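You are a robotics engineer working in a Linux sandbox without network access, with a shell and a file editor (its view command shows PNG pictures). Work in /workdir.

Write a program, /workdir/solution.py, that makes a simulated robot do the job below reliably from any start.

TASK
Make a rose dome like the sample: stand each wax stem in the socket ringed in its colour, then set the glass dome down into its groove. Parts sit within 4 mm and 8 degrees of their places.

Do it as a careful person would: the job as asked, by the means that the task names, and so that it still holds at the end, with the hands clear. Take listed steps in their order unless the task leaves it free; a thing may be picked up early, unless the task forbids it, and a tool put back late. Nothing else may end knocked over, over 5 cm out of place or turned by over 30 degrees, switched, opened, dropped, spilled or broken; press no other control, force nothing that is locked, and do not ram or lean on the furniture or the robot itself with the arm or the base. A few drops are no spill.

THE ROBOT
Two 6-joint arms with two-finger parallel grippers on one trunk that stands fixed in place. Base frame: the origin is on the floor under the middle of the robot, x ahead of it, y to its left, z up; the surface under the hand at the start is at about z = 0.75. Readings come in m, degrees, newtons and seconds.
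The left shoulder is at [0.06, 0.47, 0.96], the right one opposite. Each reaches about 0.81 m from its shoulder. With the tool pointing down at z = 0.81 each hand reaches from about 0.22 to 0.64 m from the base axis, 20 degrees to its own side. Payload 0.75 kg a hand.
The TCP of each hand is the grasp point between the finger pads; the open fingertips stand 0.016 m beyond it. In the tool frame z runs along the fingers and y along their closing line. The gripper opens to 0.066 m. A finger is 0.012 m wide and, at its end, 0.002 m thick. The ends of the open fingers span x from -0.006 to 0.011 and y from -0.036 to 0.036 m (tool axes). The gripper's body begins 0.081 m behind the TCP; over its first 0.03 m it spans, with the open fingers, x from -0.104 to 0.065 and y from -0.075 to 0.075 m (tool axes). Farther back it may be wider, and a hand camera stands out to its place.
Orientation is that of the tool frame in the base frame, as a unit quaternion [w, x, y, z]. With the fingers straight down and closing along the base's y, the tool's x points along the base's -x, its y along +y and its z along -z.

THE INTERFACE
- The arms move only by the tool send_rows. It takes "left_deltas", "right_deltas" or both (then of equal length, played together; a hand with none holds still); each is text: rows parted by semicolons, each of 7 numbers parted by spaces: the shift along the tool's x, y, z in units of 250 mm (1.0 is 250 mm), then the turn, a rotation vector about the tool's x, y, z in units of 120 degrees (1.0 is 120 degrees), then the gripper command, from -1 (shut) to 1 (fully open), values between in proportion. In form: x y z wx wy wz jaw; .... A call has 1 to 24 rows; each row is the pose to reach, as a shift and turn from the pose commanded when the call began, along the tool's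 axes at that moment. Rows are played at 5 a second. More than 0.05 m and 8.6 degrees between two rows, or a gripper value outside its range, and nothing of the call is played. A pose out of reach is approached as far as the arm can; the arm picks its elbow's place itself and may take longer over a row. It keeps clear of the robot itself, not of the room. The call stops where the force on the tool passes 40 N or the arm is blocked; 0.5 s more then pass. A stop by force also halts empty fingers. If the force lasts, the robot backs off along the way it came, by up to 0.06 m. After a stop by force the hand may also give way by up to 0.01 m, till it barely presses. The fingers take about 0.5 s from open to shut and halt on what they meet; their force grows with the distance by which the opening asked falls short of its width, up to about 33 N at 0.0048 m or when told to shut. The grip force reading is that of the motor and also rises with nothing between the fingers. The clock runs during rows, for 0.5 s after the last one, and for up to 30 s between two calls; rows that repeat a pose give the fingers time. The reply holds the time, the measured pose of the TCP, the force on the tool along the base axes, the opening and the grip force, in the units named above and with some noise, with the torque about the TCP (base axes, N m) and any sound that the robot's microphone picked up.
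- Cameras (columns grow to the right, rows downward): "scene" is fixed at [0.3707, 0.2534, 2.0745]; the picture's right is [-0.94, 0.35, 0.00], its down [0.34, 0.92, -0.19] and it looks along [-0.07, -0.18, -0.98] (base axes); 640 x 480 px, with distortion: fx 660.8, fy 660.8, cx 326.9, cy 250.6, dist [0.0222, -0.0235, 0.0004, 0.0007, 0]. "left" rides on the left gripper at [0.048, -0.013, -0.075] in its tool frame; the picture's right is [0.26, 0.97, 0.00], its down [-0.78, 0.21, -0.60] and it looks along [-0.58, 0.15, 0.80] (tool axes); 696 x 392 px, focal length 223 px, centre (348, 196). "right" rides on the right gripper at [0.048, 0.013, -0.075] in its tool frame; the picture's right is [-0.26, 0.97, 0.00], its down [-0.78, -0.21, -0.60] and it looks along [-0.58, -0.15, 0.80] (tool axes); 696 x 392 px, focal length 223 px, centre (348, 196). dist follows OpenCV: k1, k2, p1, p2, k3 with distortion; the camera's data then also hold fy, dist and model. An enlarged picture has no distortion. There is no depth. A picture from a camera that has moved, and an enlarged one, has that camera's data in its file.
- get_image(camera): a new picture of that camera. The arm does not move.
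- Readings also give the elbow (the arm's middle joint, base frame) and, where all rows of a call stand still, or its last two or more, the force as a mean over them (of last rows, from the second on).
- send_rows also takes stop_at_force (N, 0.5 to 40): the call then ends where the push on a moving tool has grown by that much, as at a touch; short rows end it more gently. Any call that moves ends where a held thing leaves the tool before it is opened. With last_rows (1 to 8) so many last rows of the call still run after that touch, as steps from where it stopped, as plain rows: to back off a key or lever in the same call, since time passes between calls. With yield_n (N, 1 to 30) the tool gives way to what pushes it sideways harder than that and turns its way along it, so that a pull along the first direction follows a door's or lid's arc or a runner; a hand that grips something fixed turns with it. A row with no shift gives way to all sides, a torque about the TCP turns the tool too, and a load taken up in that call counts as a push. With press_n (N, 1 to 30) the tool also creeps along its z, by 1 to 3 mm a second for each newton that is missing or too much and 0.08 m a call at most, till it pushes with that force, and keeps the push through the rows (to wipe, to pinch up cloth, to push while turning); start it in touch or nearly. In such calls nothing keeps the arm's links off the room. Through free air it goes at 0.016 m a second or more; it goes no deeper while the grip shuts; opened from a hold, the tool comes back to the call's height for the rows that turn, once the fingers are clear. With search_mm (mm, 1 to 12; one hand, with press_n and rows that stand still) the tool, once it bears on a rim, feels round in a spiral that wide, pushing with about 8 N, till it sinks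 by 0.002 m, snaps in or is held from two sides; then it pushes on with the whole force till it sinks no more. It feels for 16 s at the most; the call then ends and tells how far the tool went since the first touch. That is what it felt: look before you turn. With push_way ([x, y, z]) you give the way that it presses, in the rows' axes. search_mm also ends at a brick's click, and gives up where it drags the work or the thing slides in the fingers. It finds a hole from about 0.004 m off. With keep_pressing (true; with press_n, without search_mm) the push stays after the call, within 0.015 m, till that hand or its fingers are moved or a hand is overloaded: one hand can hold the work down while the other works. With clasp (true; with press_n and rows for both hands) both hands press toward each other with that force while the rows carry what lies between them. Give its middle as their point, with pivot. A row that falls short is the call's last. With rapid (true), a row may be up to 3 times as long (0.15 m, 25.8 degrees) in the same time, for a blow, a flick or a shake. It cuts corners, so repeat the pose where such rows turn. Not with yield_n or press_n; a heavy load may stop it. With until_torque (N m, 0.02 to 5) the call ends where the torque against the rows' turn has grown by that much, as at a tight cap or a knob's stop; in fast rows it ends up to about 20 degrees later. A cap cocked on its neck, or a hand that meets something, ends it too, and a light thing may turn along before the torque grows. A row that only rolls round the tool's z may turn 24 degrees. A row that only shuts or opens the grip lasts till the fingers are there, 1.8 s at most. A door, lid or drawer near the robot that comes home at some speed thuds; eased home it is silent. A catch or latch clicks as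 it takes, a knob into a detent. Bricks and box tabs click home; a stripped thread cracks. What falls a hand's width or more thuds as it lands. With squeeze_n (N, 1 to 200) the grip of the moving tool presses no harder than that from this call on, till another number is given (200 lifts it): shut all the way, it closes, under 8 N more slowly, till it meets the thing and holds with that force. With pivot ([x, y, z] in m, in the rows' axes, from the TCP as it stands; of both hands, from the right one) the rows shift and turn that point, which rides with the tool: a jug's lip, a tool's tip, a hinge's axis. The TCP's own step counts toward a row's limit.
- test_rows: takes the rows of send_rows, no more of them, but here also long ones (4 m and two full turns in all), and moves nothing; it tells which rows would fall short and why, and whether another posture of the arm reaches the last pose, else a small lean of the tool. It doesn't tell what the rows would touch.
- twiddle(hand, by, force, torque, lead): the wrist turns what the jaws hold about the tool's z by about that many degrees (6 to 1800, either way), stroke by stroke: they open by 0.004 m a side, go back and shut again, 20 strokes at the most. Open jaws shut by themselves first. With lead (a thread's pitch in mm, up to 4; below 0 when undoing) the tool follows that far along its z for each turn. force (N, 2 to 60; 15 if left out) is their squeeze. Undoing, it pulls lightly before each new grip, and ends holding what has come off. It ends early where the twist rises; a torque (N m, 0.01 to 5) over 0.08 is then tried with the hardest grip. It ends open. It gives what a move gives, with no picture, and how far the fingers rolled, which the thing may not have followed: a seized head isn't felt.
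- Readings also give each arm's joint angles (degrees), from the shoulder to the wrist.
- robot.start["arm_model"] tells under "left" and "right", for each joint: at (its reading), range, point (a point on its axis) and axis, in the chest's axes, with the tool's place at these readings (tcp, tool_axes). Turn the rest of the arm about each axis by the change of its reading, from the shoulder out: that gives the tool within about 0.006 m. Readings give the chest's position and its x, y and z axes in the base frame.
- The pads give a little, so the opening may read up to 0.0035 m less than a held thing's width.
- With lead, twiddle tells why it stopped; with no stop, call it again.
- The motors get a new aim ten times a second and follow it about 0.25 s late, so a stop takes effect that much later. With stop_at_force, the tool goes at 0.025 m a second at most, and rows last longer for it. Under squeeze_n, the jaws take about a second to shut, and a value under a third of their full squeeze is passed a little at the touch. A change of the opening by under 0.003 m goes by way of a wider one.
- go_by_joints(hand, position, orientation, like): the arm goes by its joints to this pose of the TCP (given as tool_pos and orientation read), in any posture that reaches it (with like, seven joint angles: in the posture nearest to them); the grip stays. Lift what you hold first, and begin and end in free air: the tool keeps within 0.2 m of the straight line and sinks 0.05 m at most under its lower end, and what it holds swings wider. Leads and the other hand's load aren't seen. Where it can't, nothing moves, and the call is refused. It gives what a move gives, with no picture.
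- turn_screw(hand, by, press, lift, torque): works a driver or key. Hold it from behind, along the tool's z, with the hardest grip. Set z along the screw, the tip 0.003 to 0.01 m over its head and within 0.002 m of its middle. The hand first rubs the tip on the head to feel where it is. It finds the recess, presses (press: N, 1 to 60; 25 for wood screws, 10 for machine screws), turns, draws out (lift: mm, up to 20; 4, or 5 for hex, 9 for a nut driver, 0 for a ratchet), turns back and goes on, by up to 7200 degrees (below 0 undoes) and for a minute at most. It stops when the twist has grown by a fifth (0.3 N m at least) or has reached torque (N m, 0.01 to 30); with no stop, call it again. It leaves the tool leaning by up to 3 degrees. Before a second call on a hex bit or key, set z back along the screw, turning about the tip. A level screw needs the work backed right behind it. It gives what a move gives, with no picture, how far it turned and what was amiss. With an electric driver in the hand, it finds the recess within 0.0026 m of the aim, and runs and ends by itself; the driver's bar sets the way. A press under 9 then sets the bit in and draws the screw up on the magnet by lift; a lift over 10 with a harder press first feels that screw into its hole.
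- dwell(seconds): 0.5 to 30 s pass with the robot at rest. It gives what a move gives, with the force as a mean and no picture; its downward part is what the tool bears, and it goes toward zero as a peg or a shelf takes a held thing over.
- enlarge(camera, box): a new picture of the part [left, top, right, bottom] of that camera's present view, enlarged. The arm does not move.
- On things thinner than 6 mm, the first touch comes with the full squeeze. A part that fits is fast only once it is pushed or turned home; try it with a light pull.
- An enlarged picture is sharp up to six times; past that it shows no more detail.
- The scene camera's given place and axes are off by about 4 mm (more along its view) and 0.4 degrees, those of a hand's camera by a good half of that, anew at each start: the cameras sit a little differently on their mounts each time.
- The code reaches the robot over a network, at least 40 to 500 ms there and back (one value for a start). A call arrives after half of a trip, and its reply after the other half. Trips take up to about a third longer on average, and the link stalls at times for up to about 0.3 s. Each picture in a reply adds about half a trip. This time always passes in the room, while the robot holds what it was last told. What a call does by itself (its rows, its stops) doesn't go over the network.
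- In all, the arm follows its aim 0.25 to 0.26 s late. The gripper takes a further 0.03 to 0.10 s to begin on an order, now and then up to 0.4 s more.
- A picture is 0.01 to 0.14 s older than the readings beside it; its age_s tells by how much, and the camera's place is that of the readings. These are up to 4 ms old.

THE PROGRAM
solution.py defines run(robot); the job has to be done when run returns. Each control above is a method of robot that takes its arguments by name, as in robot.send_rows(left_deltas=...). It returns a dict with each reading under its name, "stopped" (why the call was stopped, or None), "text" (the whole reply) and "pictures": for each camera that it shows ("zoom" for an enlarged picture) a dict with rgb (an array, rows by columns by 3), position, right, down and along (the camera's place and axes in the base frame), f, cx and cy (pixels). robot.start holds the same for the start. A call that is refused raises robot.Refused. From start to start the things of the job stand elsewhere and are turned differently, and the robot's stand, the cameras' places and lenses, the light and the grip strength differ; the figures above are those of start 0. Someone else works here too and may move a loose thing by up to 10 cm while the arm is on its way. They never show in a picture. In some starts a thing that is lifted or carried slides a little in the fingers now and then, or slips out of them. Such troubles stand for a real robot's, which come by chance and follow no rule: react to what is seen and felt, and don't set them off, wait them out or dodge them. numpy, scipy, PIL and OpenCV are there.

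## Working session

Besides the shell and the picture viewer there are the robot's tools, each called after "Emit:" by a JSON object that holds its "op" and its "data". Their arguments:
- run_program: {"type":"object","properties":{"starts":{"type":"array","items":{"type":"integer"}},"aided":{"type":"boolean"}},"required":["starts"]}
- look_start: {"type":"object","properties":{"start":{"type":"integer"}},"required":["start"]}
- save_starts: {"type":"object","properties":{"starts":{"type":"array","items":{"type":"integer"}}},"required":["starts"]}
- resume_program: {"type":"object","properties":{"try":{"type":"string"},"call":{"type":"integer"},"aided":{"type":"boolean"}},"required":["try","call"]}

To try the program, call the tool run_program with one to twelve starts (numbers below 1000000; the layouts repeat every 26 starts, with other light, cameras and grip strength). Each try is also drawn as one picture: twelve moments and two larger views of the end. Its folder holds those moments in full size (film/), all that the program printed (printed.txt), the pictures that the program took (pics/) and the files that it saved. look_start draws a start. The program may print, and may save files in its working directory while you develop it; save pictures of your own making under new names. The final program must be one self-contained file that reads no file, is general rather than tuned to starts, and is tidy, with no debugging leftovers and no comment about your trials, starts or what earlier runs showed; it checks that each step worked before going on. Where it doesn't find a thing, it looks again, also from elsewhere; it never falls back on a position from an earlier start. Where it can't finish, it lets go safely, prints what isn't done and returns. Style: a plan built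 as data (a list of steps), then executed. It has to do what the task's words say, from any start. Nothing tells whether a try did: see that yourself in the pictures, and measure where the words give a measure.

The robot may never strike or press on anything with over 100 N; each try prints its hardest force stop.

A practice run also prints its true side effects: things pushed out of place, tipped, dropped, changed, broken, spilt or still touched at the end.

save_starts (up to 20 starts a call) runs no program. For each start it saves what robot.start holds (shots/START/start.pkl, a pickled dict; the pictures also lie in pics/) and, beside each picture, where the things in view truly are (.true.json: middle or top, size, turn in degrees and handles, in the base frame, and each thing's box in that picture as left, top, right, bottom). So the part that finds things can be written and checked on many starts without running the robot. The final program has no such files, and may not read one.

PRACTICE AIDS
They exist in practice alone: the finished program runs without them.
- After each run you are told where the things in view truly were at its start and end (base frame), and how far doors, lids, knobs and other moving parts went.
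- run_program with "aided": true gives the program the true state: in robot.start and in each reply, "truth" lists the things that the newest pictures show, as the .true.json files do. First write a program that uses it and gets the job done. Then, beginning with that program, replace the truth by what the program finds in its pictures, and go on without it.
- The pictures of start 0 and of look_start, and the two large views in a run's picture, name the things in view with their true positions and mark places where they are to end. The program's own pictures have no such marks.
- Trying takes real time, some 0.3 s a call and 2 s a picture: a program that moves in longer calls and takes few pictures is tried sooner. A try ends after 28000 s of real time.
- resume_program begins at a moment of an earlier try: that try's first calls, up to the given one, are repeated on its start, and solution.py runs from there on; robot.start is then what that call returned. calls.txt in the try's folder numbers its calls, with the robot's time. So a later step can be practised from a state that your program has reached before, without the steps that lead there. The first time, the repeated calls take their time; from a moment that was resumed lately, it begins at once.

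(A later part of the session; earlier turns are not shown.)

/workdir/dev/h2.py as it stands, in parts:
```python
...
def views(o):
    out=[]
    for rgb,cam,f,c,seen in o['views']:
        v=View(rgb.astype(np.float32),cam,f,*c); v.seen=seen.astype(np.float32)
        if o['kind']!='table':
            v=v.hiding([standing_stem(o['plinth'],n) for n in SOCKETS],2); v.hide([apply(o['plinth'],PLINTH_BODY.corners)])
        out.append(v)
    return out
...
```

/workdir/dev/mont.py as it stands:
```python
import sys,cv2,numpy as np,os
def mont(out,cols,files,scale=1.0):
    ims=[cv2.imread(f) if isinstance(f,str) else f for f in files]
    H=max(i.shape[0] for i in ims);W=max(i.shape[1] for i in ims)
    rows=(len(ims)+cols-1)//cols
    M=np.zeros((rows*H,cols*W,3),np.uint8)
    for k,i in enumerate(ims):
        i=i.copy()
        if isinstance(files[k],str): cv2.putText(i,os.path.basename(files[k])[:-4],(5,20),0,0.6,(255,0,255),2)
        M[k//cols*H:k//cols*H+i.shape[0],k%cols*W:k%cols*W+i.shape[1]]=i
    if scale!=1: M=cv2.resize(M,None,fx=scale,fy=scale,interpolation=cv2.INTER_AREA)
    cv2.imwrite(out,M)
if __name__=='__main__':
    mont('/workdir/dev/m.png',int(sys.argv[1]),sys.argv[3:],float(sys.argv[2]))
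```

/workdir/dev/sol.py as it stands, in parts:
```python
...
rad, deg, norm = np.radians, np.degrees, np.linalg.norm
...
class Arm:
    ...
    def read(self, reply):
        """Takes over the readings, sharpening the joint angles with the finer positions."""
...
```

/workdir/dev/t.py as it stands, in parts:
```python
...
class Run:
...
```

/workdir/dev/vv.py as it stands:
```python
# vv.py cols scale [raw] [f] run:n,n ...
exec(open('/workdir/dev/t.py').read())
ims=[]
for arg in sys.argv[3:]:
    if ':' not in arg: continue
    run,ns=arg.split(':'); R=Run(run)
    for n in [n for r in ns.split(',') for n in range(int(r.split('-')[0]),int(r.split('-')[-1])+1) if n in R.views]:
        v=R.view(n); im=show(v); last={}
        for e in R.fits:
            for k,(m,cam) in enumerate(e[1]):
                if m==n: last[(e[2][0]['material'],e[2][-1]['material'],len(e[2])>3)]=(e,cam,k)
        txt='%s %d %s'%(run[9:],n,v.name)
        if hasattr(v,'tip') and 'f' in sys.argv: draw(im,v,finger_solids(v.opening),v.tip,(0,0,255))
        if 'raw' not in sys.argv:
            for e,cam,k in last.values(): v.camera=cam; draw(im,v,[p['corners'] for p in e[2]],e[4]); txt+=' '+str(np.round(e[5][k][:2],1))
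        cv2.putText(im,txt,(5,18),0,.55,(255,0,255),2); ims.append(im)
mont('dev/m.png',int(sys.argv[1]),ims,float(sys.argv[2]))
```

```bash
cd /workdir; for r in 27 40 73 77; do echo == $r; grep -B6 "setback: .*cannot be planted" runs/022_start$r/trace.txt | grep -v REFUSED | cut -c1-150; done; echo == 57; grep -B5 -A4 STOPPED runs/022_start57/trace.txt | cut -c1-170; echo == 48; grep -B8 -A12 STOPPED runs/022_start48/trace.txt | cut -c1-150
```

```text
== 27
[111 181]  pick green stem direct left cost 1.51 open 16 lean 60 place 14.0 bite 4.3 y 0.0 roll 10 q [ 10  20 121  25  30 144]
[116 189]       glide [-1.2  0.9  0.8] 
[117 190]       settle [ 0.5 -0.7  0.2] 
[118 192]       glide [-0.3  1.3  4. ] 
[122 198]       glide [-0.5  0.2 -0.3] 
[122 198]   held lean 60 place 12.0 bite 0.4 y 0.0 0.0028
[122 198]   setback: the green stem cannot be planted as it is held
== 40
[269 431]  pick green stem direct left cost 1.55 open 16 lean 66 place 14.0 bite 3.9 y 0.0 roll 0 q [ 17  49  64  10  63 108]
[274 438]       glide [1.9 0.7 2.2] 
[276 441]       settle [-1.7 -0.8 -1.5] 
[277 443]       glide [-0.6  0.5  3.2] 
[281 448]       glide [-0.2 -0.1 -2.9] 
[281 448]   held lean 66 place 13.0 bite 2.4 y 0.0 0.0026
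[281 448]   setback: the green stem cannot be planted as it is held
== 73
[466 789]  pick green stem direct left cost 2.66 open 16 lean 54 place 16.0 bite 2.0 y 0.0 roll 0 q [ 43  58  49   5  49 163]
[474 802]       glide [0.6 1.6 0.1] 
[475 803]       settle [ 0.2 -0.5  0.1] 
[476 805]       glide [ 0.6 -0.4  1.7] 
[480 810]       glide [ 1.  -1.4 -0.8] 
[480 810]   held lean 54 place 8.7 bite -4.2 y 0.0 0.0029
[480 810]   setback: the green stem cannot be planted as it is held
== 77
[116 183]  pick green stem direct left cost 1.04 open 16 lean 66 place 16.0 bite 3.7 y 0.0 roll 0 q [  43   50   60   -8   61 -139]
[124 196]       glide [-0.8  0.2 -0.1] 
[124 196]       settle [-0.8  0.2 -0.1] 
[125 197]       glide [-0.3 -1.3  2.4] 
[129 203]       glide [-0.3  0.1  0.1] 
[129 203]   held lean 66 place 12.0 bite 1.7 y 0.0 0.0029
[129 203]   setback: the green stem cannot be planted as it is held
== 57
[549 842]    measure yellow stem d [ 0.9 -0.6 -0.5] 0.1 z 1.5 [1.  0.6 1.  0.7]
[549 842]  pick yellow stem direct left cost 1.56 open 16 lean 54 place 19.2 bite 2.4 y 0.0 roll 20 q [ -3  15 134  69  27 114]
[554 850]       glide [-2.3  0.5  0.6] 
[556 852]       settle [-1.2  0.7 -2.4] 
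[557 853]       glide [-0.3  3.2  3.1] 
[558 855] STOPPED stopped in row 4 (left hand): the force on the tool passed its limit at 40 N (the readings are from after the stop); the commanded pose is now the measu
[558 855]   setback: the left arm was stopped in row 4 (left hand): the force on the tool passed its limit at 40 N (the readings are from after the stop); the commanded p
[562 861]       glide [-0.9 -1.6 -1.6] 
[562 861]   held lean 54 place 16.0 bite -1.5 y 0.0 0.0028
[563 862] REFUSED go_by_joints it found no way there; nothing moved
== 48
[689 1079] survey [393.4 -20.7] dome [ 487.  -177.4] []
[689 1079] FETCH_DOME
[689 1079] LOCATE
[699 1095]    measure dome d [0.1 0.1 0.4] 0.2 z 0.4 [0.9 0.9 0.8 0.7]
[699 1095]  pick dome direct right cost 0.00 open 66 lean -25 place 157.0 bite 11.0 y 0.0 roll 0 q [  38   15   92  -11   51 -149]
[707 1108]       glide [-0.3  0.6  0.9] 
[707 1108]       settle [-0.3  0.6  0.9] 
[708 1110]       glide [0.4 0.2 2.7] 
[712 1116] STOPPED stopped in row 11 (right hand): the held thing left the tool; the commanded pose is now the measured one
[712 1116]   setback: the right arm was stopped in row 11 (right hand): the held thing left the tool; the commanded pose is now the measured one
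[712 1116] CLEAR_HANDS
[719 1126] COVER
[725 1128] survey [393.3 -20.7] dome [ 494.4 -204.4] []
[725 1128] FETCH_DOME
[725 1128] LOCATE
[735 1144]    measure dome d [-0.1 -0.   0.5] 0.2 z 0.5 [0.9 0.9 0.8 0.7]
[735 1144]  pick dome direct right cost 0.05 open 66 lean -35 place 157.0 bite 11.0 y 0.0 roll 0 q [15 28 75 38 79 84]
[740 1152]       glide [ 0.4 -0.6  1.1] 
[740 1152]       settle [ 0.4 -0.6  1.1] 
[741 1154]       glide [ 1.  -1.   0.9] 
[745 1161]       glide [ 0.1  0.4 -0.2] 
```

```bash
cd /workdir; grep -B48 "setback: .*does not go" runs/022_start48/trace.txt | grep -v "REFUSED\|settle\| plinth " | cut -c1-130; echo; grep -B7 "setback: .*did not close" runs/022_start73/trace.txt | cut -c1-150;  for r in 40 77; do grep -B10 "setback: .*shifted" runs/022_start$r/trace.txt | grep -v "REFUSED\|settle\| plinth " | cut -c1-150; done
```

```text
[272 438]       glide [0.4 1.9 2.3] 
[276 444]       glide [-0.1  0.7 -2.3] 
[276 444]   held lean 66 place 58.0 bite 5.4 y 0.0 0.0027
[291 480]    measure red stem d [ 0.1  0.3 -0.8] 0.1 z 61.2 [1.  0.9 1.  1. ]
[291 480]   sighted True lean 66 place 58.7 bite 5.3 y 0.4 foot [-6.8 -3.  33.8] tilt [0.  0.1]
[292 484]       glide [-1.   0.5  0.1] foot [-1.2  0.4 10.1] tilt [0.1 0.1]
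[301 491]    measure red stem d [2.9 0.8 0.4] 2.4 z 37.8 [0.6 0.7 1.  0.4]
[301 491]   sighted True lean 64 place 58.1 bite 4.6 y 0.7 foot [ 2.3  0.1 10.3] tilt [-2.2 -0.3]
[302 494]       glide [-0.9 -0.1  1. ] foot [-0.7  0.1  4. ] tilt [-0.2 -0.2]
[306 499]       glide [ 1.4 -1.5  5.6] foot [ 1.6 -1.2 -0.4] tilt [-0.2 -0.3]
[306 499]   sink False
[307 501]       glide [ 0.5 -0.6 -1.1] foot [3.1 0.1 9.1] tilt [-2.1 -0.6]
[308 502]       glide [-1.2 -1.1 -1.3] foot [-1.1 -0.9  8.7] tilt [-0.1 -0.1]
[317 509]    measure red stem d [ 3.   0.4 -0.4] 2.0 z 37.5 [0.4 0.6 1.  0.4]
[317 509]   sighted True lean 62 place 58.1 bite 3.5 y 0.7 foot [ 2.2 -0.5 10.1] tilt [-2.  -0.3]
[318 512]       glide [-0.6 -0.1  1.9] foot [-0.3  0.2  4.9] tilt [-0.3 -0.3]
[322 518]       glide [ 1.5 -1.7  5.2] foot [ 1.8 -1.7 -0.8] tilt [-0.4 -0.1]
[322 518]   sink False
[323 519]       glide [ 0.8  1.2 -0.8] foot [3.7 1.9 9. ] tilt [-1.7 -0.6]
[324 520]       glide [-0.3  0.5 -1.4] foot [-0.1  0.9  8.6] tilt [-0.2 -0.4]
[333 527]    measure red stem d [ 2.5  0.7 -2. ] 1.8 z 36.9 [0.3 0.5 1.  0.8]
[333 527]   sighted False lean 62 place 58.1 bite 3.5 y 0.7 foot [ 0.1 -1.2 11.5] tilt [-0.1  0.1]
[334 530]       glide [-0.  -1.3  1.9] foot [-0.   0.3  4.9] tilt [-0.1  0.1]
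[336 533]       glide [ 0.7 -1.7  5.2] foot [ 1.   0.1 -0.8] tilt [-0.4 -0.1]
[336 533]   sink False
[337 534]       glide [ 0.4 -0.2 -1.3] foot [ 0.4 -0.2  8.6] tilt [-0.  -0.2]
[338 536]       glide [ 0.3 -0.1 -1.3] foot [ 0.3 -0.   8.7] tilt [-0.  -0.1]
[347 543]    measure red stem d [-3.6 -0.7  1.1] 2.7 z 38.5 [0.9 0.6 1.  0.3]
[347 543]   sighted True lean 64 place 57.6 bite 4.6 y 0.6 foot [-3.4 -0.5 11.1] tilt [2.6 0.4]
[348 546]       glide [1.  0.9 0.4] foot [ 0.8 -0.7  3.4] tilt [ 0.4 -0.1]
[350 549]       glide [ 0.6 -1.   6.5] foot [ 1.3 -2.5  0.5] tilt [-0.6 -0.1]
[350 549]   sink False
[351 550]       glide [ 0.2 -0.2 -0.6] foot [-3.1 -0.5 10.5] tilt [2.3 0.3]
[351 550]   setback: the red stem does not go into its socket

[332 547] LOCATE
[340 579]    measure pink stem d [ 2.7  4.4 20.4] 14.3 z 22.4 [1.  0.9 1.  0.8]
[340 579]  pick pink stem direct right cost 2.62 open 24 lean 66 place 29.3 bite 5.0 y 0.0 roll 10 q [ 67  29 103 150 -34  33]
[351 598]       glide [1.2 1.2 2. ] 
[353 600]       settle [-0.3 -0.8 -0.6] 
[354 602]       glide [-1.3 -1.5 -0.5] 
[361 612]       glide [ 0.6  0.6 -0.3] 
[361 612]   setback: the fingers did not close on the pink stem as they should
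[223 360]       glide [ 0.2 -0.   0.3] foot [ 0.1  0.  10.3] tilt [ 0.1 -0.2]
[232 368]    measure green stem d [-1.   0.5  3.1] 0.8 z 41.9 [1.  1.  0.7 0. ]
[232 368]   sighted True lean 67 place 13.3 bite 3.6 y 0.4 foot [ 0.6 -4.6 13.1] tilt [ 0.3 -1. ]
[233 370]       glide [ 0.6 -1.   2.2] foot [ 0.6 -0.9  5.2] tilt [ 0.2 -0.3]
[235 374]       glide [ 2.3 -2.4  9.5] foot [ 2.5 -2.4  3.4] tilt [-0.8  0.4]
[235 374]   sink False
[236 375]       glide [ 0.6  0.7 -0.6] foot [ 0.4 -3.5 12.4] tilt [ 0.2 -1.1]
[236 375]   setback: the green stem has shifted in the fingers
[593 969]  pick red stem direct right cost 1.43 open 16 lean 66 place 68.5 bite 5.0 y 0.0 roll -10 q [ 70  56  49 -13  87 -17]
[600 981]       glide [0.  1.2 1.5] 
[601 982]       glide [-0.4  0.5  1.5] 
[605 988]       glide [ 0.5 -0.2 -1.5] 
[605 988]   held lean 66 place 67.9 bite 6.9 y 0.0 0.0029
[621 1022]    measure red stem d [ 17.6 -25.8   6.6] 28.6 z 68.8 [0.7 0.8 0.9 0. ]
[621 1022]   sighted True lean 95 place 68.8 bite 5.0 y -0.1 foot [ 54.7 -46.6  40.3] tilt [-15.4  22.5]
[621 1022]   setback: the red stem has shifted in the fingers
```

```bash
cd /workdir; cat > dev/a3.py <<'E'
import re,glob,numpy as np
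np.set_printoptions(precision=2,suppress=True,linewidth=200)
rows=[]
for f in sorted(glob.glob('/workdir/runs/02[0-9]_*/trace.txt')):
    st=None
    for l in open(f):
        m=re.search(r'lean (\S+) place (\S+) bite (\S+)',l)
        if ' pick ' in l: st=[('green' in l)*1.0,*map(float,m.groups())] if 'direct' in l and 'dome' not in l else None
        elif ' held ' in l and m and st and len(st)==4: st+=map(float,m.groups())
        elif 'sighted True' in l and st and len(st)==7: rows.append(st+list(map(float,m.groups()))); st=None
R=np.array(rows)
for g in 1,0:
    r=R[(R[:,0]==g)&(abs(R[:,7]-R[:,1])<10)]; print('green' if g else 'rose',len(r))
    for k,n in (1,'place'),(2,'bite'):
        e=r[:,4+k]-r[:,1+k]; s=r[:,7+k]-r[:,1+k]
        print(' ',n,'est mean %.1f sd %.1f | true mean %.1f sd %.1f | fit'%(e.mean(),e.std(),s.mean(),s.std()),np.polyfit(e,s,1),'res sd %.1f'%(s-e).std(), 'pct',np.percentile(r[:,7+k],[0,5,25,50,75,100]))
    print('  lean',np.percentile(r[:,7]-r[:,1],[0,5,25,50,75,95,100]))
E
python3 dev/a3.py; python3 dev/vv.py 4 0.55 022_start48:288,290,298,300,314,316,344,346; sed -n '/^\[284/,/^\[292/p' runs/022_start48/trace.txt | cut -c1-150; python3 - <<'E'
exec(open('/workdir/dev/t.py').read())
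R=Run('022_start48'); print([(n,R.views[n][2]) for n in R.views if 280<n<350])
E
```

```text
green 107
  place est mean 0.0 sd 1.1 | true mean -0.2 sd 1.0 | fit [ 0.48 -0.23] res sd 1.0 pct [12.6  14.26 15.55 16.4  17.3  19.1 ]
  bite est mean -0.6 sd 0.8 | true mean -0.8 sd 1.0 | fit [ 0.61 -0.36] res sd 0.9 pct [-1.4   0.3   1.8   2.6   3.25  4.5 ]
  lean [-3.  -1.   0.   1.   1.   3.7  7. ]
rose 102
  place est mean 0.2 sd 1.2 | true mean -0.6 sd 1.5 | fit [ 0.78 -0.74] res sd 1.2 pct [13.6  16.7  20.55 35.9  56.27 70.5 ]
  bite est mean -0.5 sd 1.1 | true mean -0.4 sd 1.8 | fit [0.98 0.11] res sd 1.4 pct [-0.4   1.11  2.7   4.    5.1  12.7 ]
  lean [-6.  -2.9  0.   0.   1.   2.   5. ]
[(285, 'right'), (287, 'right'), (289, 'left'), (291, 'left'), (295, 'right'), (297, 'right'), (299, 'left'), (301, 'left'), (311, 'right'), (313, 'right'), (315, 'left'), (317, 'left'), (327, 'right'), (329, 'right'), (331, 'left'), (333, 'left'), (341, 'right'), (343, 'right'), (345, 'left'), (347, 'left')]Traceback (most recent call last):
  File "/workdir/dev/vv.py", line 17, in <module>
    mont('dev/m.png',int(sys.argv[1]),ims,float(sys.argv[2]))
    ~~~~^^^^^^^^^^^^^^^^^^^^^^^^^^^^^^^^^^^^^^^^^^^^^^^^^^^^^
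  File "/workdir/dev/mont.py", line 4, in mont
    H=max(i.shape[0] for i in ims);W=max(i.shape[1] for i in ims)
ValueError: max() iterable argument is empty
```

```bash
cd /workdir; python3 dev/vv.py 2 1 022_start48:297,301,313,343
```

```text
(no output)
```

View /workdir/dev/m.png

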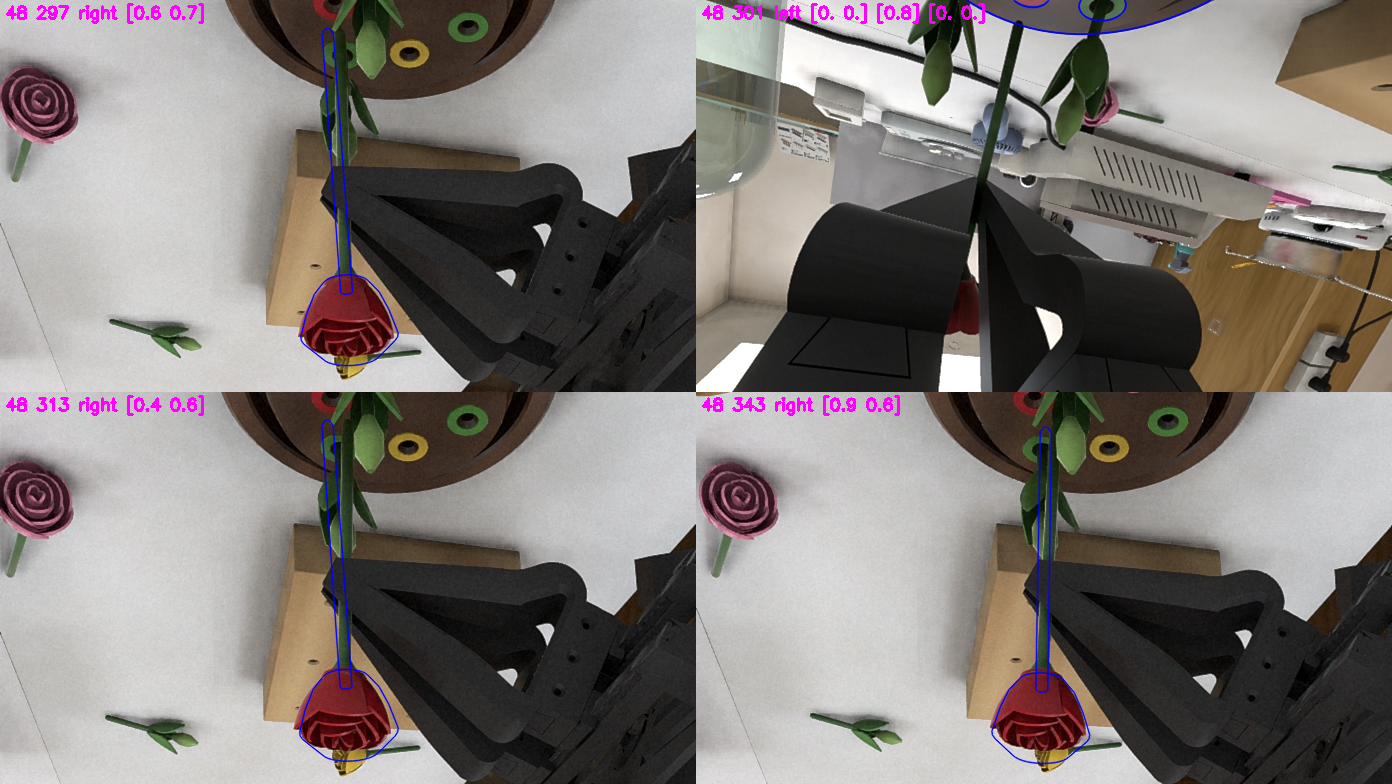

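```bash
cd /workdir; python3 dev/lg.py 022_start73 left 474 480 | cut -c1-200; python3 dev/lg.py 022_start57 left 554 562| cut -c1-200; python3 dev/lg.py 022_start77 left 124 129| cut -c1-200;  python3 dev/lg.py 022_start27 left 116 122| cut -c1-200; python3 dev/lg.py 022_start73 right 353 359| cut -c1-200; cat dev/lg.py
```

```text
474 send_rows {'left_deltas': '6 rows, last -0.024 0.005 0.128 -0.001 0.002 -0.000 -0.515'} t 801.7 [0.536, 0.0127, 0.7674] F [-8.0, 8.7, 2.4] op 0.0155 0.1 [42.8, 63.1, 0.0, 44.9, 4.8, 48.4, 163.5] 
475 send_rows {'left_deltas': '3 rows, last -0.003 0.006 0.005 -0.001 0.000 0.000 -0.515'} t 803.0 [0.5354, 0.0108, 0.7673] F [-4.7, 4.1, 2.7] op 0.0155 0.1 [42.8, 63.2, 0.0, 44.9, 5.3, 48.0, 163.0] 
476 send_rows {'left_deltas': '5 rows, last -0.008 -0.006 0.030 0.002 -0.002 0.000 -0.515'} t 804.7 [0.5372, 0.0091, 0.7601] F [-6.4, 5.6, 2.2] op 0.0155 0.1 [42.8, 64.7, 0.0, 43.2, 5.3, 48.3, 162.8] 
477 send_rows {'left_deltas': '4 rows, last 0.000 -0.000 0.000 -0.000 -0.000 0.000 -0.821', 'squeeze_n': 200} t 806.5 [0.5372, 0.0088, 0.7601] F [-5.9, 6.3, 2.8] op 0.0065 0.4 [42.9, 64.8, 0.0, 43.1, 
478 send_rows {'left_deltas': '2 rows, last 0.028 -0.008 -0.035 0.001 0.007 0.001 -0.821'} t 807.6 [0.5381, 0.0079, 0.764] F [-6.8, 6.1, 0.4] op 0.0065 0.0 [42.9, 64.9, 0.0, 42.1, 5.0, 49.1, 163.4] 
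479 send_rows {'left_deltas': '1 rows, last -0.000 0.000 0.000 0.000 -0.000 -0.000 -1.000'} t 808.6 [0.5395, 0.0069, 0.7646] F [6.9, -5.8, 0.6] op 0.0029 33.2 [42.9, 64.8, 0.0, 42.2, 5.0, 48.5, 163.4]
480 send_rows {'left_deltas': '5 rows, last 0.082 -0.005 -0.177 0.002 0.003 -0.001 -1.000'} t 810.3 [0.5378, 0.0082, 0.7995] F [10.5, -9.2, -3.4] op 0.0029 33.1 [43.0, 61.2, 0.0, 42.4, 4.5, 52.4, 163.
554 send_rows {'left_deltas': '6 rows, last -0.028 -0.016 0.149 0.001 -0.003 -0.002 -0.515'} t 849.5 [0.4221, 0.3914, 0.776] F [-3.4, 1.3, 3.3] op 0.0165 0.1 [-0.4, 21.6, 0.0, 133.2, 82.5, 24.1, 101.3
555 send_rows {'left_deltas': '3 rows, last 0.006 0.000 0.005 0.001 -0.001 0.001 -0.515'} t 850.7 [0.4261, 0.3909, 0.7741] F [-4.9, -0.6, 2.2] op 0.0165 0.1 [-0.3, 22.3, 0.0, 132.3, 82.4, 24.1, 101.4]
556 send_rows {'left_deltas': '3 rows, last -0.009 0.008 -0.019 0.001 -0.000 0.001 -0.515'} t 851.8 [0.4232, 0.3915, 0.773] F [4.3, 0.4, -5.2] op 0.0165 0.1 [-0.1, 22.2, 0.0, 132.4, 80.3, 23.7, 103.5]
557 send_rows {'left_deltas': '4 rows, last -0.005 -0.010 0.049 -0.001 0.001 -0.002 -0.515'} t 853.2 [0.4253, 0.3909, 0.7702] F [-15.8, 4.8, 18.6] op 0.0157 0.1 [-0.1, 23.0, 0.0, 132.4, 83.9, 23.8, 10
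558 send_rows {'left_deltas': '4 rows, last 0.000 -0.000 0.008 -0.000 -0.000 -0.000 -0.821', 'squeeze_n': 200} t 855.3 [0.4276, 0.391, 0.7685] F [-0.6, -0.2, 0.9] op 0.0056 0.1 [-0.2, 23.5, 0.0, 132.3
559 send_rows {'left_deltas': '4 rows, last 0.000 -0.000 0.000 0.000 -0.000 -0.000 -0.821', 'squeeze_n': 200} t 856.9 [0.4276, 0.391, 0.7686] F [0.0, -0.7, -0.1] op 0.0056 0.1 [-0.2, 23.5, 0.0, 132.3,
560 send_rows {'left_deltas': '2 rows, last 0.000 0.000 -0.000 -0.000 0.000 -0.001 -0.821'} t 857.8 [0.4276, 0.391, 0.7686] F [0.6, -0.1, 0.5] op 0.0056 0.1 [-0.2, 23.5, 0.0, 132.3, 86.1, 23.9, 97.6] 
561 send_rows {'left_deltas': '1 rows, last 0.000 0.000 0.000 -0.000 -0.000 -0.000 -1.000'} t 858.8 [0.4282, 0.3913, 0.7688] F [3.1, 0.6, 0.1] op 0.0028 25.0 [-0.3, 23.5, 0.0, 132.3, 86.6, 23.8, 97.6]
562 send_rows {'left_deltas': '6 rows, last 0.060 0.086 -0.140 -0.003 -0.002 0.004 -1.000'} t 860.6 [0.4232, 0.3856, 0.806] F [0.4, -1.0, -4.2] op 0.0028 25.7 [0.6, 16.1, 0.0, 132.5, 68.8, 25.7, 116.9
124 send_rows {'left_deltas': '6 rows, last -0.006 -0.004 0.132 -0.001 0.002 -0.002 -0.515'} t 195.5 [0.5033, 0.0893, 0.7722] F [-5.8, 6.1, 2.2] op 0.0161 0.1 [43.1, 54.2, 0.0, 59.2, -8.3, 58.1, -138.
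125 send_rows {'left_deltas': '5 rows, last -0.005 0.001 0.036 -0.001 -0.001 -0.001 -0.515'} t 197.1 [0.5046, 0.0878, 0.7656] F [-4.3, 3.2, 4.4] op 0.0164 1.0 [43.0, 54.9, 0.0, 59.1, -8.3, 56.9, -138.
126 send_rows {'left_deltas': '4 rows, last 0.000 0.000 -0.000 0.000 0.000 -0.000 -0.821', 'squeeze_n': 200} t 199.2 [0.5072, 0.0876, 0.7657] F [-3.1, 3.1, 3.4] op 0.0056 0.1 [42.9, 55.1, 0.0, 58.7, -
127 send_rows {'left_deltas': '2 rows, last 0.019 0.010 -0.037 -0.005 0.008 0.001 -0.821'} t 200.3 [0.5072, 0.0876, 0.7658] F [3.8, -4.0, 1.0] op 0.0056 0.6 [42.9, 55.1, 0.0, 58.7, -8.3, 56.7, -138.5]
128 send_rows {'left_deltas': '1 rows, last 0.000 0.000 0.000 -0.000 0.000 0.000 -1.000'} t 201.4 [0.5078, 0.0865, 0.7663] F [4.8, -5.6, -0.5] op 0.0029 25.9 [42.9, 55.0, 0.0, 58.9, -8.4, 56.2, -138.4
129 send_rows {'left_deltas': '6 rows, last 0.043 0.002 -0.195 -0.002 0.002 -0.002 -1.000'} t 203.2 [0.5044, 0.0892, 0.8053] F [1.0, -0.2, -3.4] op 0.0029 26.2 [42.9, 51.0, 0.0, 58.7, -7.8, 61.4, -139
116 send_rows {'left_deltas': '6 rows, last -0.018 0.008 0.155 -0.006 -0.004 0.001 -0.515'} t 188.7 [0.4361, 0.3527, 0.7695] F [-2.4, 0.1, 3.1] op 0.0159 0.1 [11.2, 24.9, 0.0, 120.5, 29.3, 25.4, 140.0
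117 send_rows {'left_deltas': '3 rows, last 0.002 -0.001 0.003 -0.002 -0.000 0.002 -0.515'} t 190.0 [0.4376, 0.351, 0.7688] F [-4.8, 0.0, 1.6] op 0.0159 0.1 [11.2, 25.2, 0.0, 120.2, 30.5, 25.4, 138.4]
118 send_rows {'left_deltas': '5 rows, last -0.006 0.003 0.033 0.001 0.000 -0.001 -0.515'} t 191.6 [0.4373, 0.3508, 0.7639] F [-11.3, 5.5, 17.8] op 0.0154 0.1 [11.1, 26.0, 0.0, 120.1, 31.5, 25.0, 137.
119 send_rows {'left_deltas': '4 rows, last -0.000 -0.000 0.004 -0.000 0.000 0.000 -0.821', 'squeeze_n': 200} t 193.5 [0.4401, 0.3527, 0.7632] F [-5.7, 3.7, 14.1] op 0.0053 0.0 [10.9, 26.2, 0.0, 120.1
120 send_rows {'left_deltas': '2 rows, last 0.008 -0.014 -0.031 0.001 0.007 -0.004 -0.821'} t 194.6 [0.44, 0.3524, 0.7634] F [0.9, -0.7, -0.8] op 0.0055 0.1 [11.0, 26.2, 0.0, 120.0, 31.6, 24.3, 137.5]
121 send_rows {'left_deltas': '1 rows, last 0.000 -0.000 -0.000 -0.000 0.000 -0.000 -1.000'} t 195.7 [0.4397, 0.3522, 0.7637] F [0.3, -0.5, -0.3] op 0.0023 28.3 [10.9, 26.2, 0.0, 120.0, 32.1, 24.6, 13
122 send_rows {'left_deltas': '6 rows, last 0.053 0.030 -0.159 0.006 -0.001 0.005 -1.000'} t 197.5 [0.4379, 0.3524, 0.8003] F [1.0, -0.8, -5.0] op 0.0028 28.1 [11.5, 20.1, 0.0, 119.9, 23.9, 29.7, 145.
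353 send_rows {'right_deltas': '3 rows, last -0.005 -0.006 0.000 0.001 -0.002 -0.000 -0.273'} t 600.5 [0.3047, -0.0435, 0.7815] F [0.8, 1.5, 2.5] op 0.0241 0.0 [66.5, 33.6, 0.0, 101.7, 146.9, -30.0, 3
354 send_rows {'right_deltas': '5 rows, last 0.018 0.006 0.029 0.001 0.007 0.002 -0.273'} t 602.2 [0.3062, -0.0437, 0.773] F [-2.1, -4.6, 3.1] op 0.0241 0.0 [66.3, 34.8, 0.0, 101.5, 146.3, -29.1, 36.2
355 send_rows {'right_deltas': '4 rows, last -0.000 -0.000 0.000 0.000 0.000 -0.000 -0.821', 'squeeze_n': 200} t 604.5 [0.3081, -0.0429, 0.7731] F [-2.5, -3.9, 3.0] op 0.0058 0.2 [66.2, 35.0, 0.0, 101
356 send_rows {'right_deltas': '2 rows, last 0.006 0.005 -0.016 -0.001 0.004 0.001 -0.821'} t 605.6 [0.3088, -0.0427, 0.7735] F [2.4, 4.5, -2.4] op 0.0058 0.0 [66.2, 35.0, 0.0, 101.4, 145.0, -28.8, 37
357 send_rows {'right_deltas': '1 rows, last -0.000 0.000 0.000 -0.000 0.000 -0.000 -1.000'} t 606.4 [0.308, -0.0423, 0.7731] F [2.0, 5.4, -3.1] op 0.0 25.6 [66.2, 35.0, 0.0, 101.5, 145.4, -28.5, 37.1
358 send_rows {'right_deltas': '2 rows, last 0.002 -0.002 0.000 0.001 0.002 -0.001 -1.000'} t 607.5 [0.3079, -0.0424, 0.7731] F [1.3, 2.8, -1.8] op 0.0 26.2 [66.2, 34.9, 0.0, 101.5, 145.5, -28.5, 37.0
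359 send_rows {'right_deltas': '2 rows, last 0.000 0.000 0.000 0.000 0.000 0.000 -0.273'} t 608.9 [0.3088, -0.0424, 0.7736] F [1.6, 2.9, -0.6] op 0.0241 0.1 [66.2, 34.9, 0.0, 101.5, 144.9, -28.5, 37.7
import sys,pickle,numpy as np
LOG,NOTES=pickle.load(open(f'/workdir/runs/{sys.argv[1]}/log.pkl','rb'))
L=[e for e in LOG if not isinstance(e[2],str)]
h=sys.argv[2]
for n in range(int(sys.argv[3]),int(sys.argv[4])+1):
    name,kw,r=L[n]
    if name=='enlarge': continue
    k={a:(b if 'deltas' not in a else '%d rows, last %s'%(b.count(';')+1,' '.join('%.3f'%float(x) for x in b.split(';')[-1].split()))) for a,b in kw.items() if a not in('position','orientation')}
    if 'like' in k: k['like']=np.round(k['like']).astype(int).tolist()
    print(n,name,k,'t',r.get('t'),r.get(h+'_tool_pos'),'F',r.get(h+'_ft_force'),'op',r.get(h+'_opening'),r.get(h+'_finger_force'),r.get(h+'_joint angles'),r.get('heard',''))
```

```bash
cd /workdir; cat > dev/a4.py <<'E'
import glob,pickle,numpy as np
np.set_printoptions(precision=1,suppress=True,linewidth=200)
rows=[];big=[]
for f in sorted(glob.glob('/workdir/runs/02[12]_*/log.pkl')):
    L=[e for e in pickle.load(open(f,'rb'))[0] if not isinstance(e[2],str)]
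    for n,(name,kw,r) in enumerate(L):
        for h in 'left','right':
            if h+'_ft_force' in r and np.linalg.norm(r[h+'_ft_force'])>19 and name!='dwell' and (kw.get('hand')==h or h+'_deltas' in kw): big.append((f.split('/')[3][1:].replace('start',''),n,name[:2],int(np.linalg.norm(r[h+'_ft_force'])),round(r[h+'_tool_pos'][2],2)))
        if kw.get('squeeze_n')==200:
            h='left' if 'left_deltas' in kw else 'right'
            if r[h+'_opening']>.015: continue
            p=[1000*np.array(L[n+k][2][h+'_tool_pos']) for k in(-1,0,1,2)]
            rows.append([L[n-1][2][h+'_ft_force'][2],r[h+'_ft_force'][2],*[np.linalg.norm(p[k+1]-p[k]) for k in range(3)],*[(p[k+1]-p[k])[2] for k in range(3)]])
R=np.array(rows)
for lo,hi in (-9,3),(3,4.5),(4.5,6),(6,8),(8,11),(11,50):
    r=R[(R[:,0]>lo)&(R[:,0]<=hi)]; print(lo,hi,len(r),r.mean(0),r.max(0))
print(big)
E
python3 dev/a4.py
```

```text
-9 3 16 [ 2.5  3.3  1.4  0.5  0.4 -0.6  0.3  0.2] [ 3.  10.4  2.5  4.1  1.8  0.5  3.9  0.8]
3 4.5 30 [ 4.   4.1  2.   0.6  0.6 -0.7  0.4  0.2] [4.5 8.5 5.4 5.8 3.8 0.3 5.2 1.4]
4.5 6 28 [ 5.4  5.8  1.6  0.5  0.4 -0.9  0.3  0.1] [6.  8.7 5.1 4.1 1.6 0.1 3.6 0.5]
6 8 53 [ 6.9  7.1  1.4  0.3  0.4 -0.4  0.1  0.2] [ 7.9 13.   3.8  1.1  1.7  0.1  0.8  1.5]
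8 11 31 [ 9.3 10.   1.5  0.4  0.4 -0.3  0.1  0.1] [10.9 14.8  3.2  1.2  1.2  0.1  0.9  0.4]
11 50 24 [13.9 13.7  2.1  0.4  0.6 -0.8  0.1  0.2] [19.6 22.   9.3  1.1  2.5  0.2  1.   1.1]
[('21_35', 505, 'se', 25, 0.77), ('21_37', 558, 'se', 20, 0.77), ('21_37', 559, 'se', 19, 0.77), ('22_27', 118, 'se', 21, 0.76), ('22_27', 337, 'se', 20, 0.76), ('22_27', 338, 'se', 23, 0.76), ('22_32', 493, 'se', 19, 0.76), ('22_39', 545, 'se', 23, 0.77), ('22_57', 223, 'se', 19, 0.77), ('22_57', 557, 'se', 24, 0.77), ('22_71', 594, 'se', 19, 0.77), ('22_71', 595, 'se', 19, 0.77), ('22_77', 526, 'se', 26, 0.77)]
```

```bash
cd /workdir; cat > dev/a5.py <<'E'
import glob,pickle,numpy as np
np.set_printoptions(precision=1,suppress=True,linewidth=200)
for f in sorted(glob.glob('/workdir/runs/02[012]_*/log.pkl')):
    L=[e for e in pickle.load(open(f,'rb'))[0] if not isinstance(e[2],str)]
    for n,(name,kw,r) in enumerate(L):
        if kw.get('squeeze_n')==200:
            h='left' if 'left_deltas' in kw else 'right'
            if r[h+'_opening']>.015: continue
            p=[1000*np.array(L[n+k][2][h+'_tool_pos']) for k in(-1,0,1,2)]
            q=[np.delete(L[n+k][2][h+'_joint angles'],2) for k in(-1,0,1,2)]
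            if np.linalg.norm(p[2]-p[1])>2 or q[1][2]<44: print(f.split('/')[3],n,h,p[2]-p[1],q[1],q[2]-q[1],L[n+1][2]['text'][:40].replace('\n',' '))
E
python3 dev/a5.py
```

```text
021_start30 349 left [ 0.2 -0.2  0.3] [ 31.   66.1  38.   -3.   53.4 -97.5] [ 0.   0.1 -0.1 -0.1  0.1  0. ] t: 575.8 left_tool_pos: [0.6351, 0.1343,
021_start30 424 left [-0.3  0.   0.3] [ 25.6  64.7  40.1 -15.8  80.4 -27.2] [0.  0.  0.  0.  0.1 0. ] t: 695.6 left_tool_pos: [0.5975, 0.2721,
021_start37 200 left [ 0.7 -0.5  1.4] [  28.1   66.3   38.4   -5.3   54.  -102.9] [ 0.   0.  -0.2  0.1  0.1  0. ] t: 305.2 left_tool_pos: [0.6513, 0.171, 
021_start37 415 right [1.4 1.5 3.6] [ 49.   63.9  41.2 -12.1  83.4 -19.1] [ 0.  -0.1 -0.6  0.   0.3  0. ] t: 641.4 left_tool_pos: [0.236, 0.594, 1
021_start42 202 left [ 0.   0.2 -0.1] [  42.7   63.8   43.3  -11.9   53.  -146.8] [ 0.  -0.2  0.6 -0.3 -0.6  0.1] t: 320.0 left_tool_pos: [0.561, 0.0529, 
021_start49 529 left [ 2.1 -1.4  5.2] [  31.9   61.1   46.    -1.8   81.3 -118.9] [ 0.   0.1 -1.1  0.   0.8  0. ] t: 985.2 left_tool_pos: [0.5314, 0.1841,
021_start50 449 left [-0.1  0.5  0.4] [ 30.6  63.3  43.7  -7.3  52.4 124.8] [ 0.   0.  -0.2 -0.2  0.3  0.1] t: 794.3 left_tool_pos: [0.632, 0.156, 0
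022_start27 489 right [0.  0.2 0. ] [41.1 67.3 40.6 23.4 49.5 91.3] [ 0.   0.  -0.1  0.   0.   0.1] t: 888.5 left_tool_pos: [0.2368, 0.5943,
022_start73 477 left [ 0.9 -0.9  3.9] [ 42.9  64.8  43.1   5.   48.3 163.3] [ 0.   0.1 -1.   0.   0.8  0.1] t: 807.6 left_tool_pos: [0.5381, 0.0079,
```

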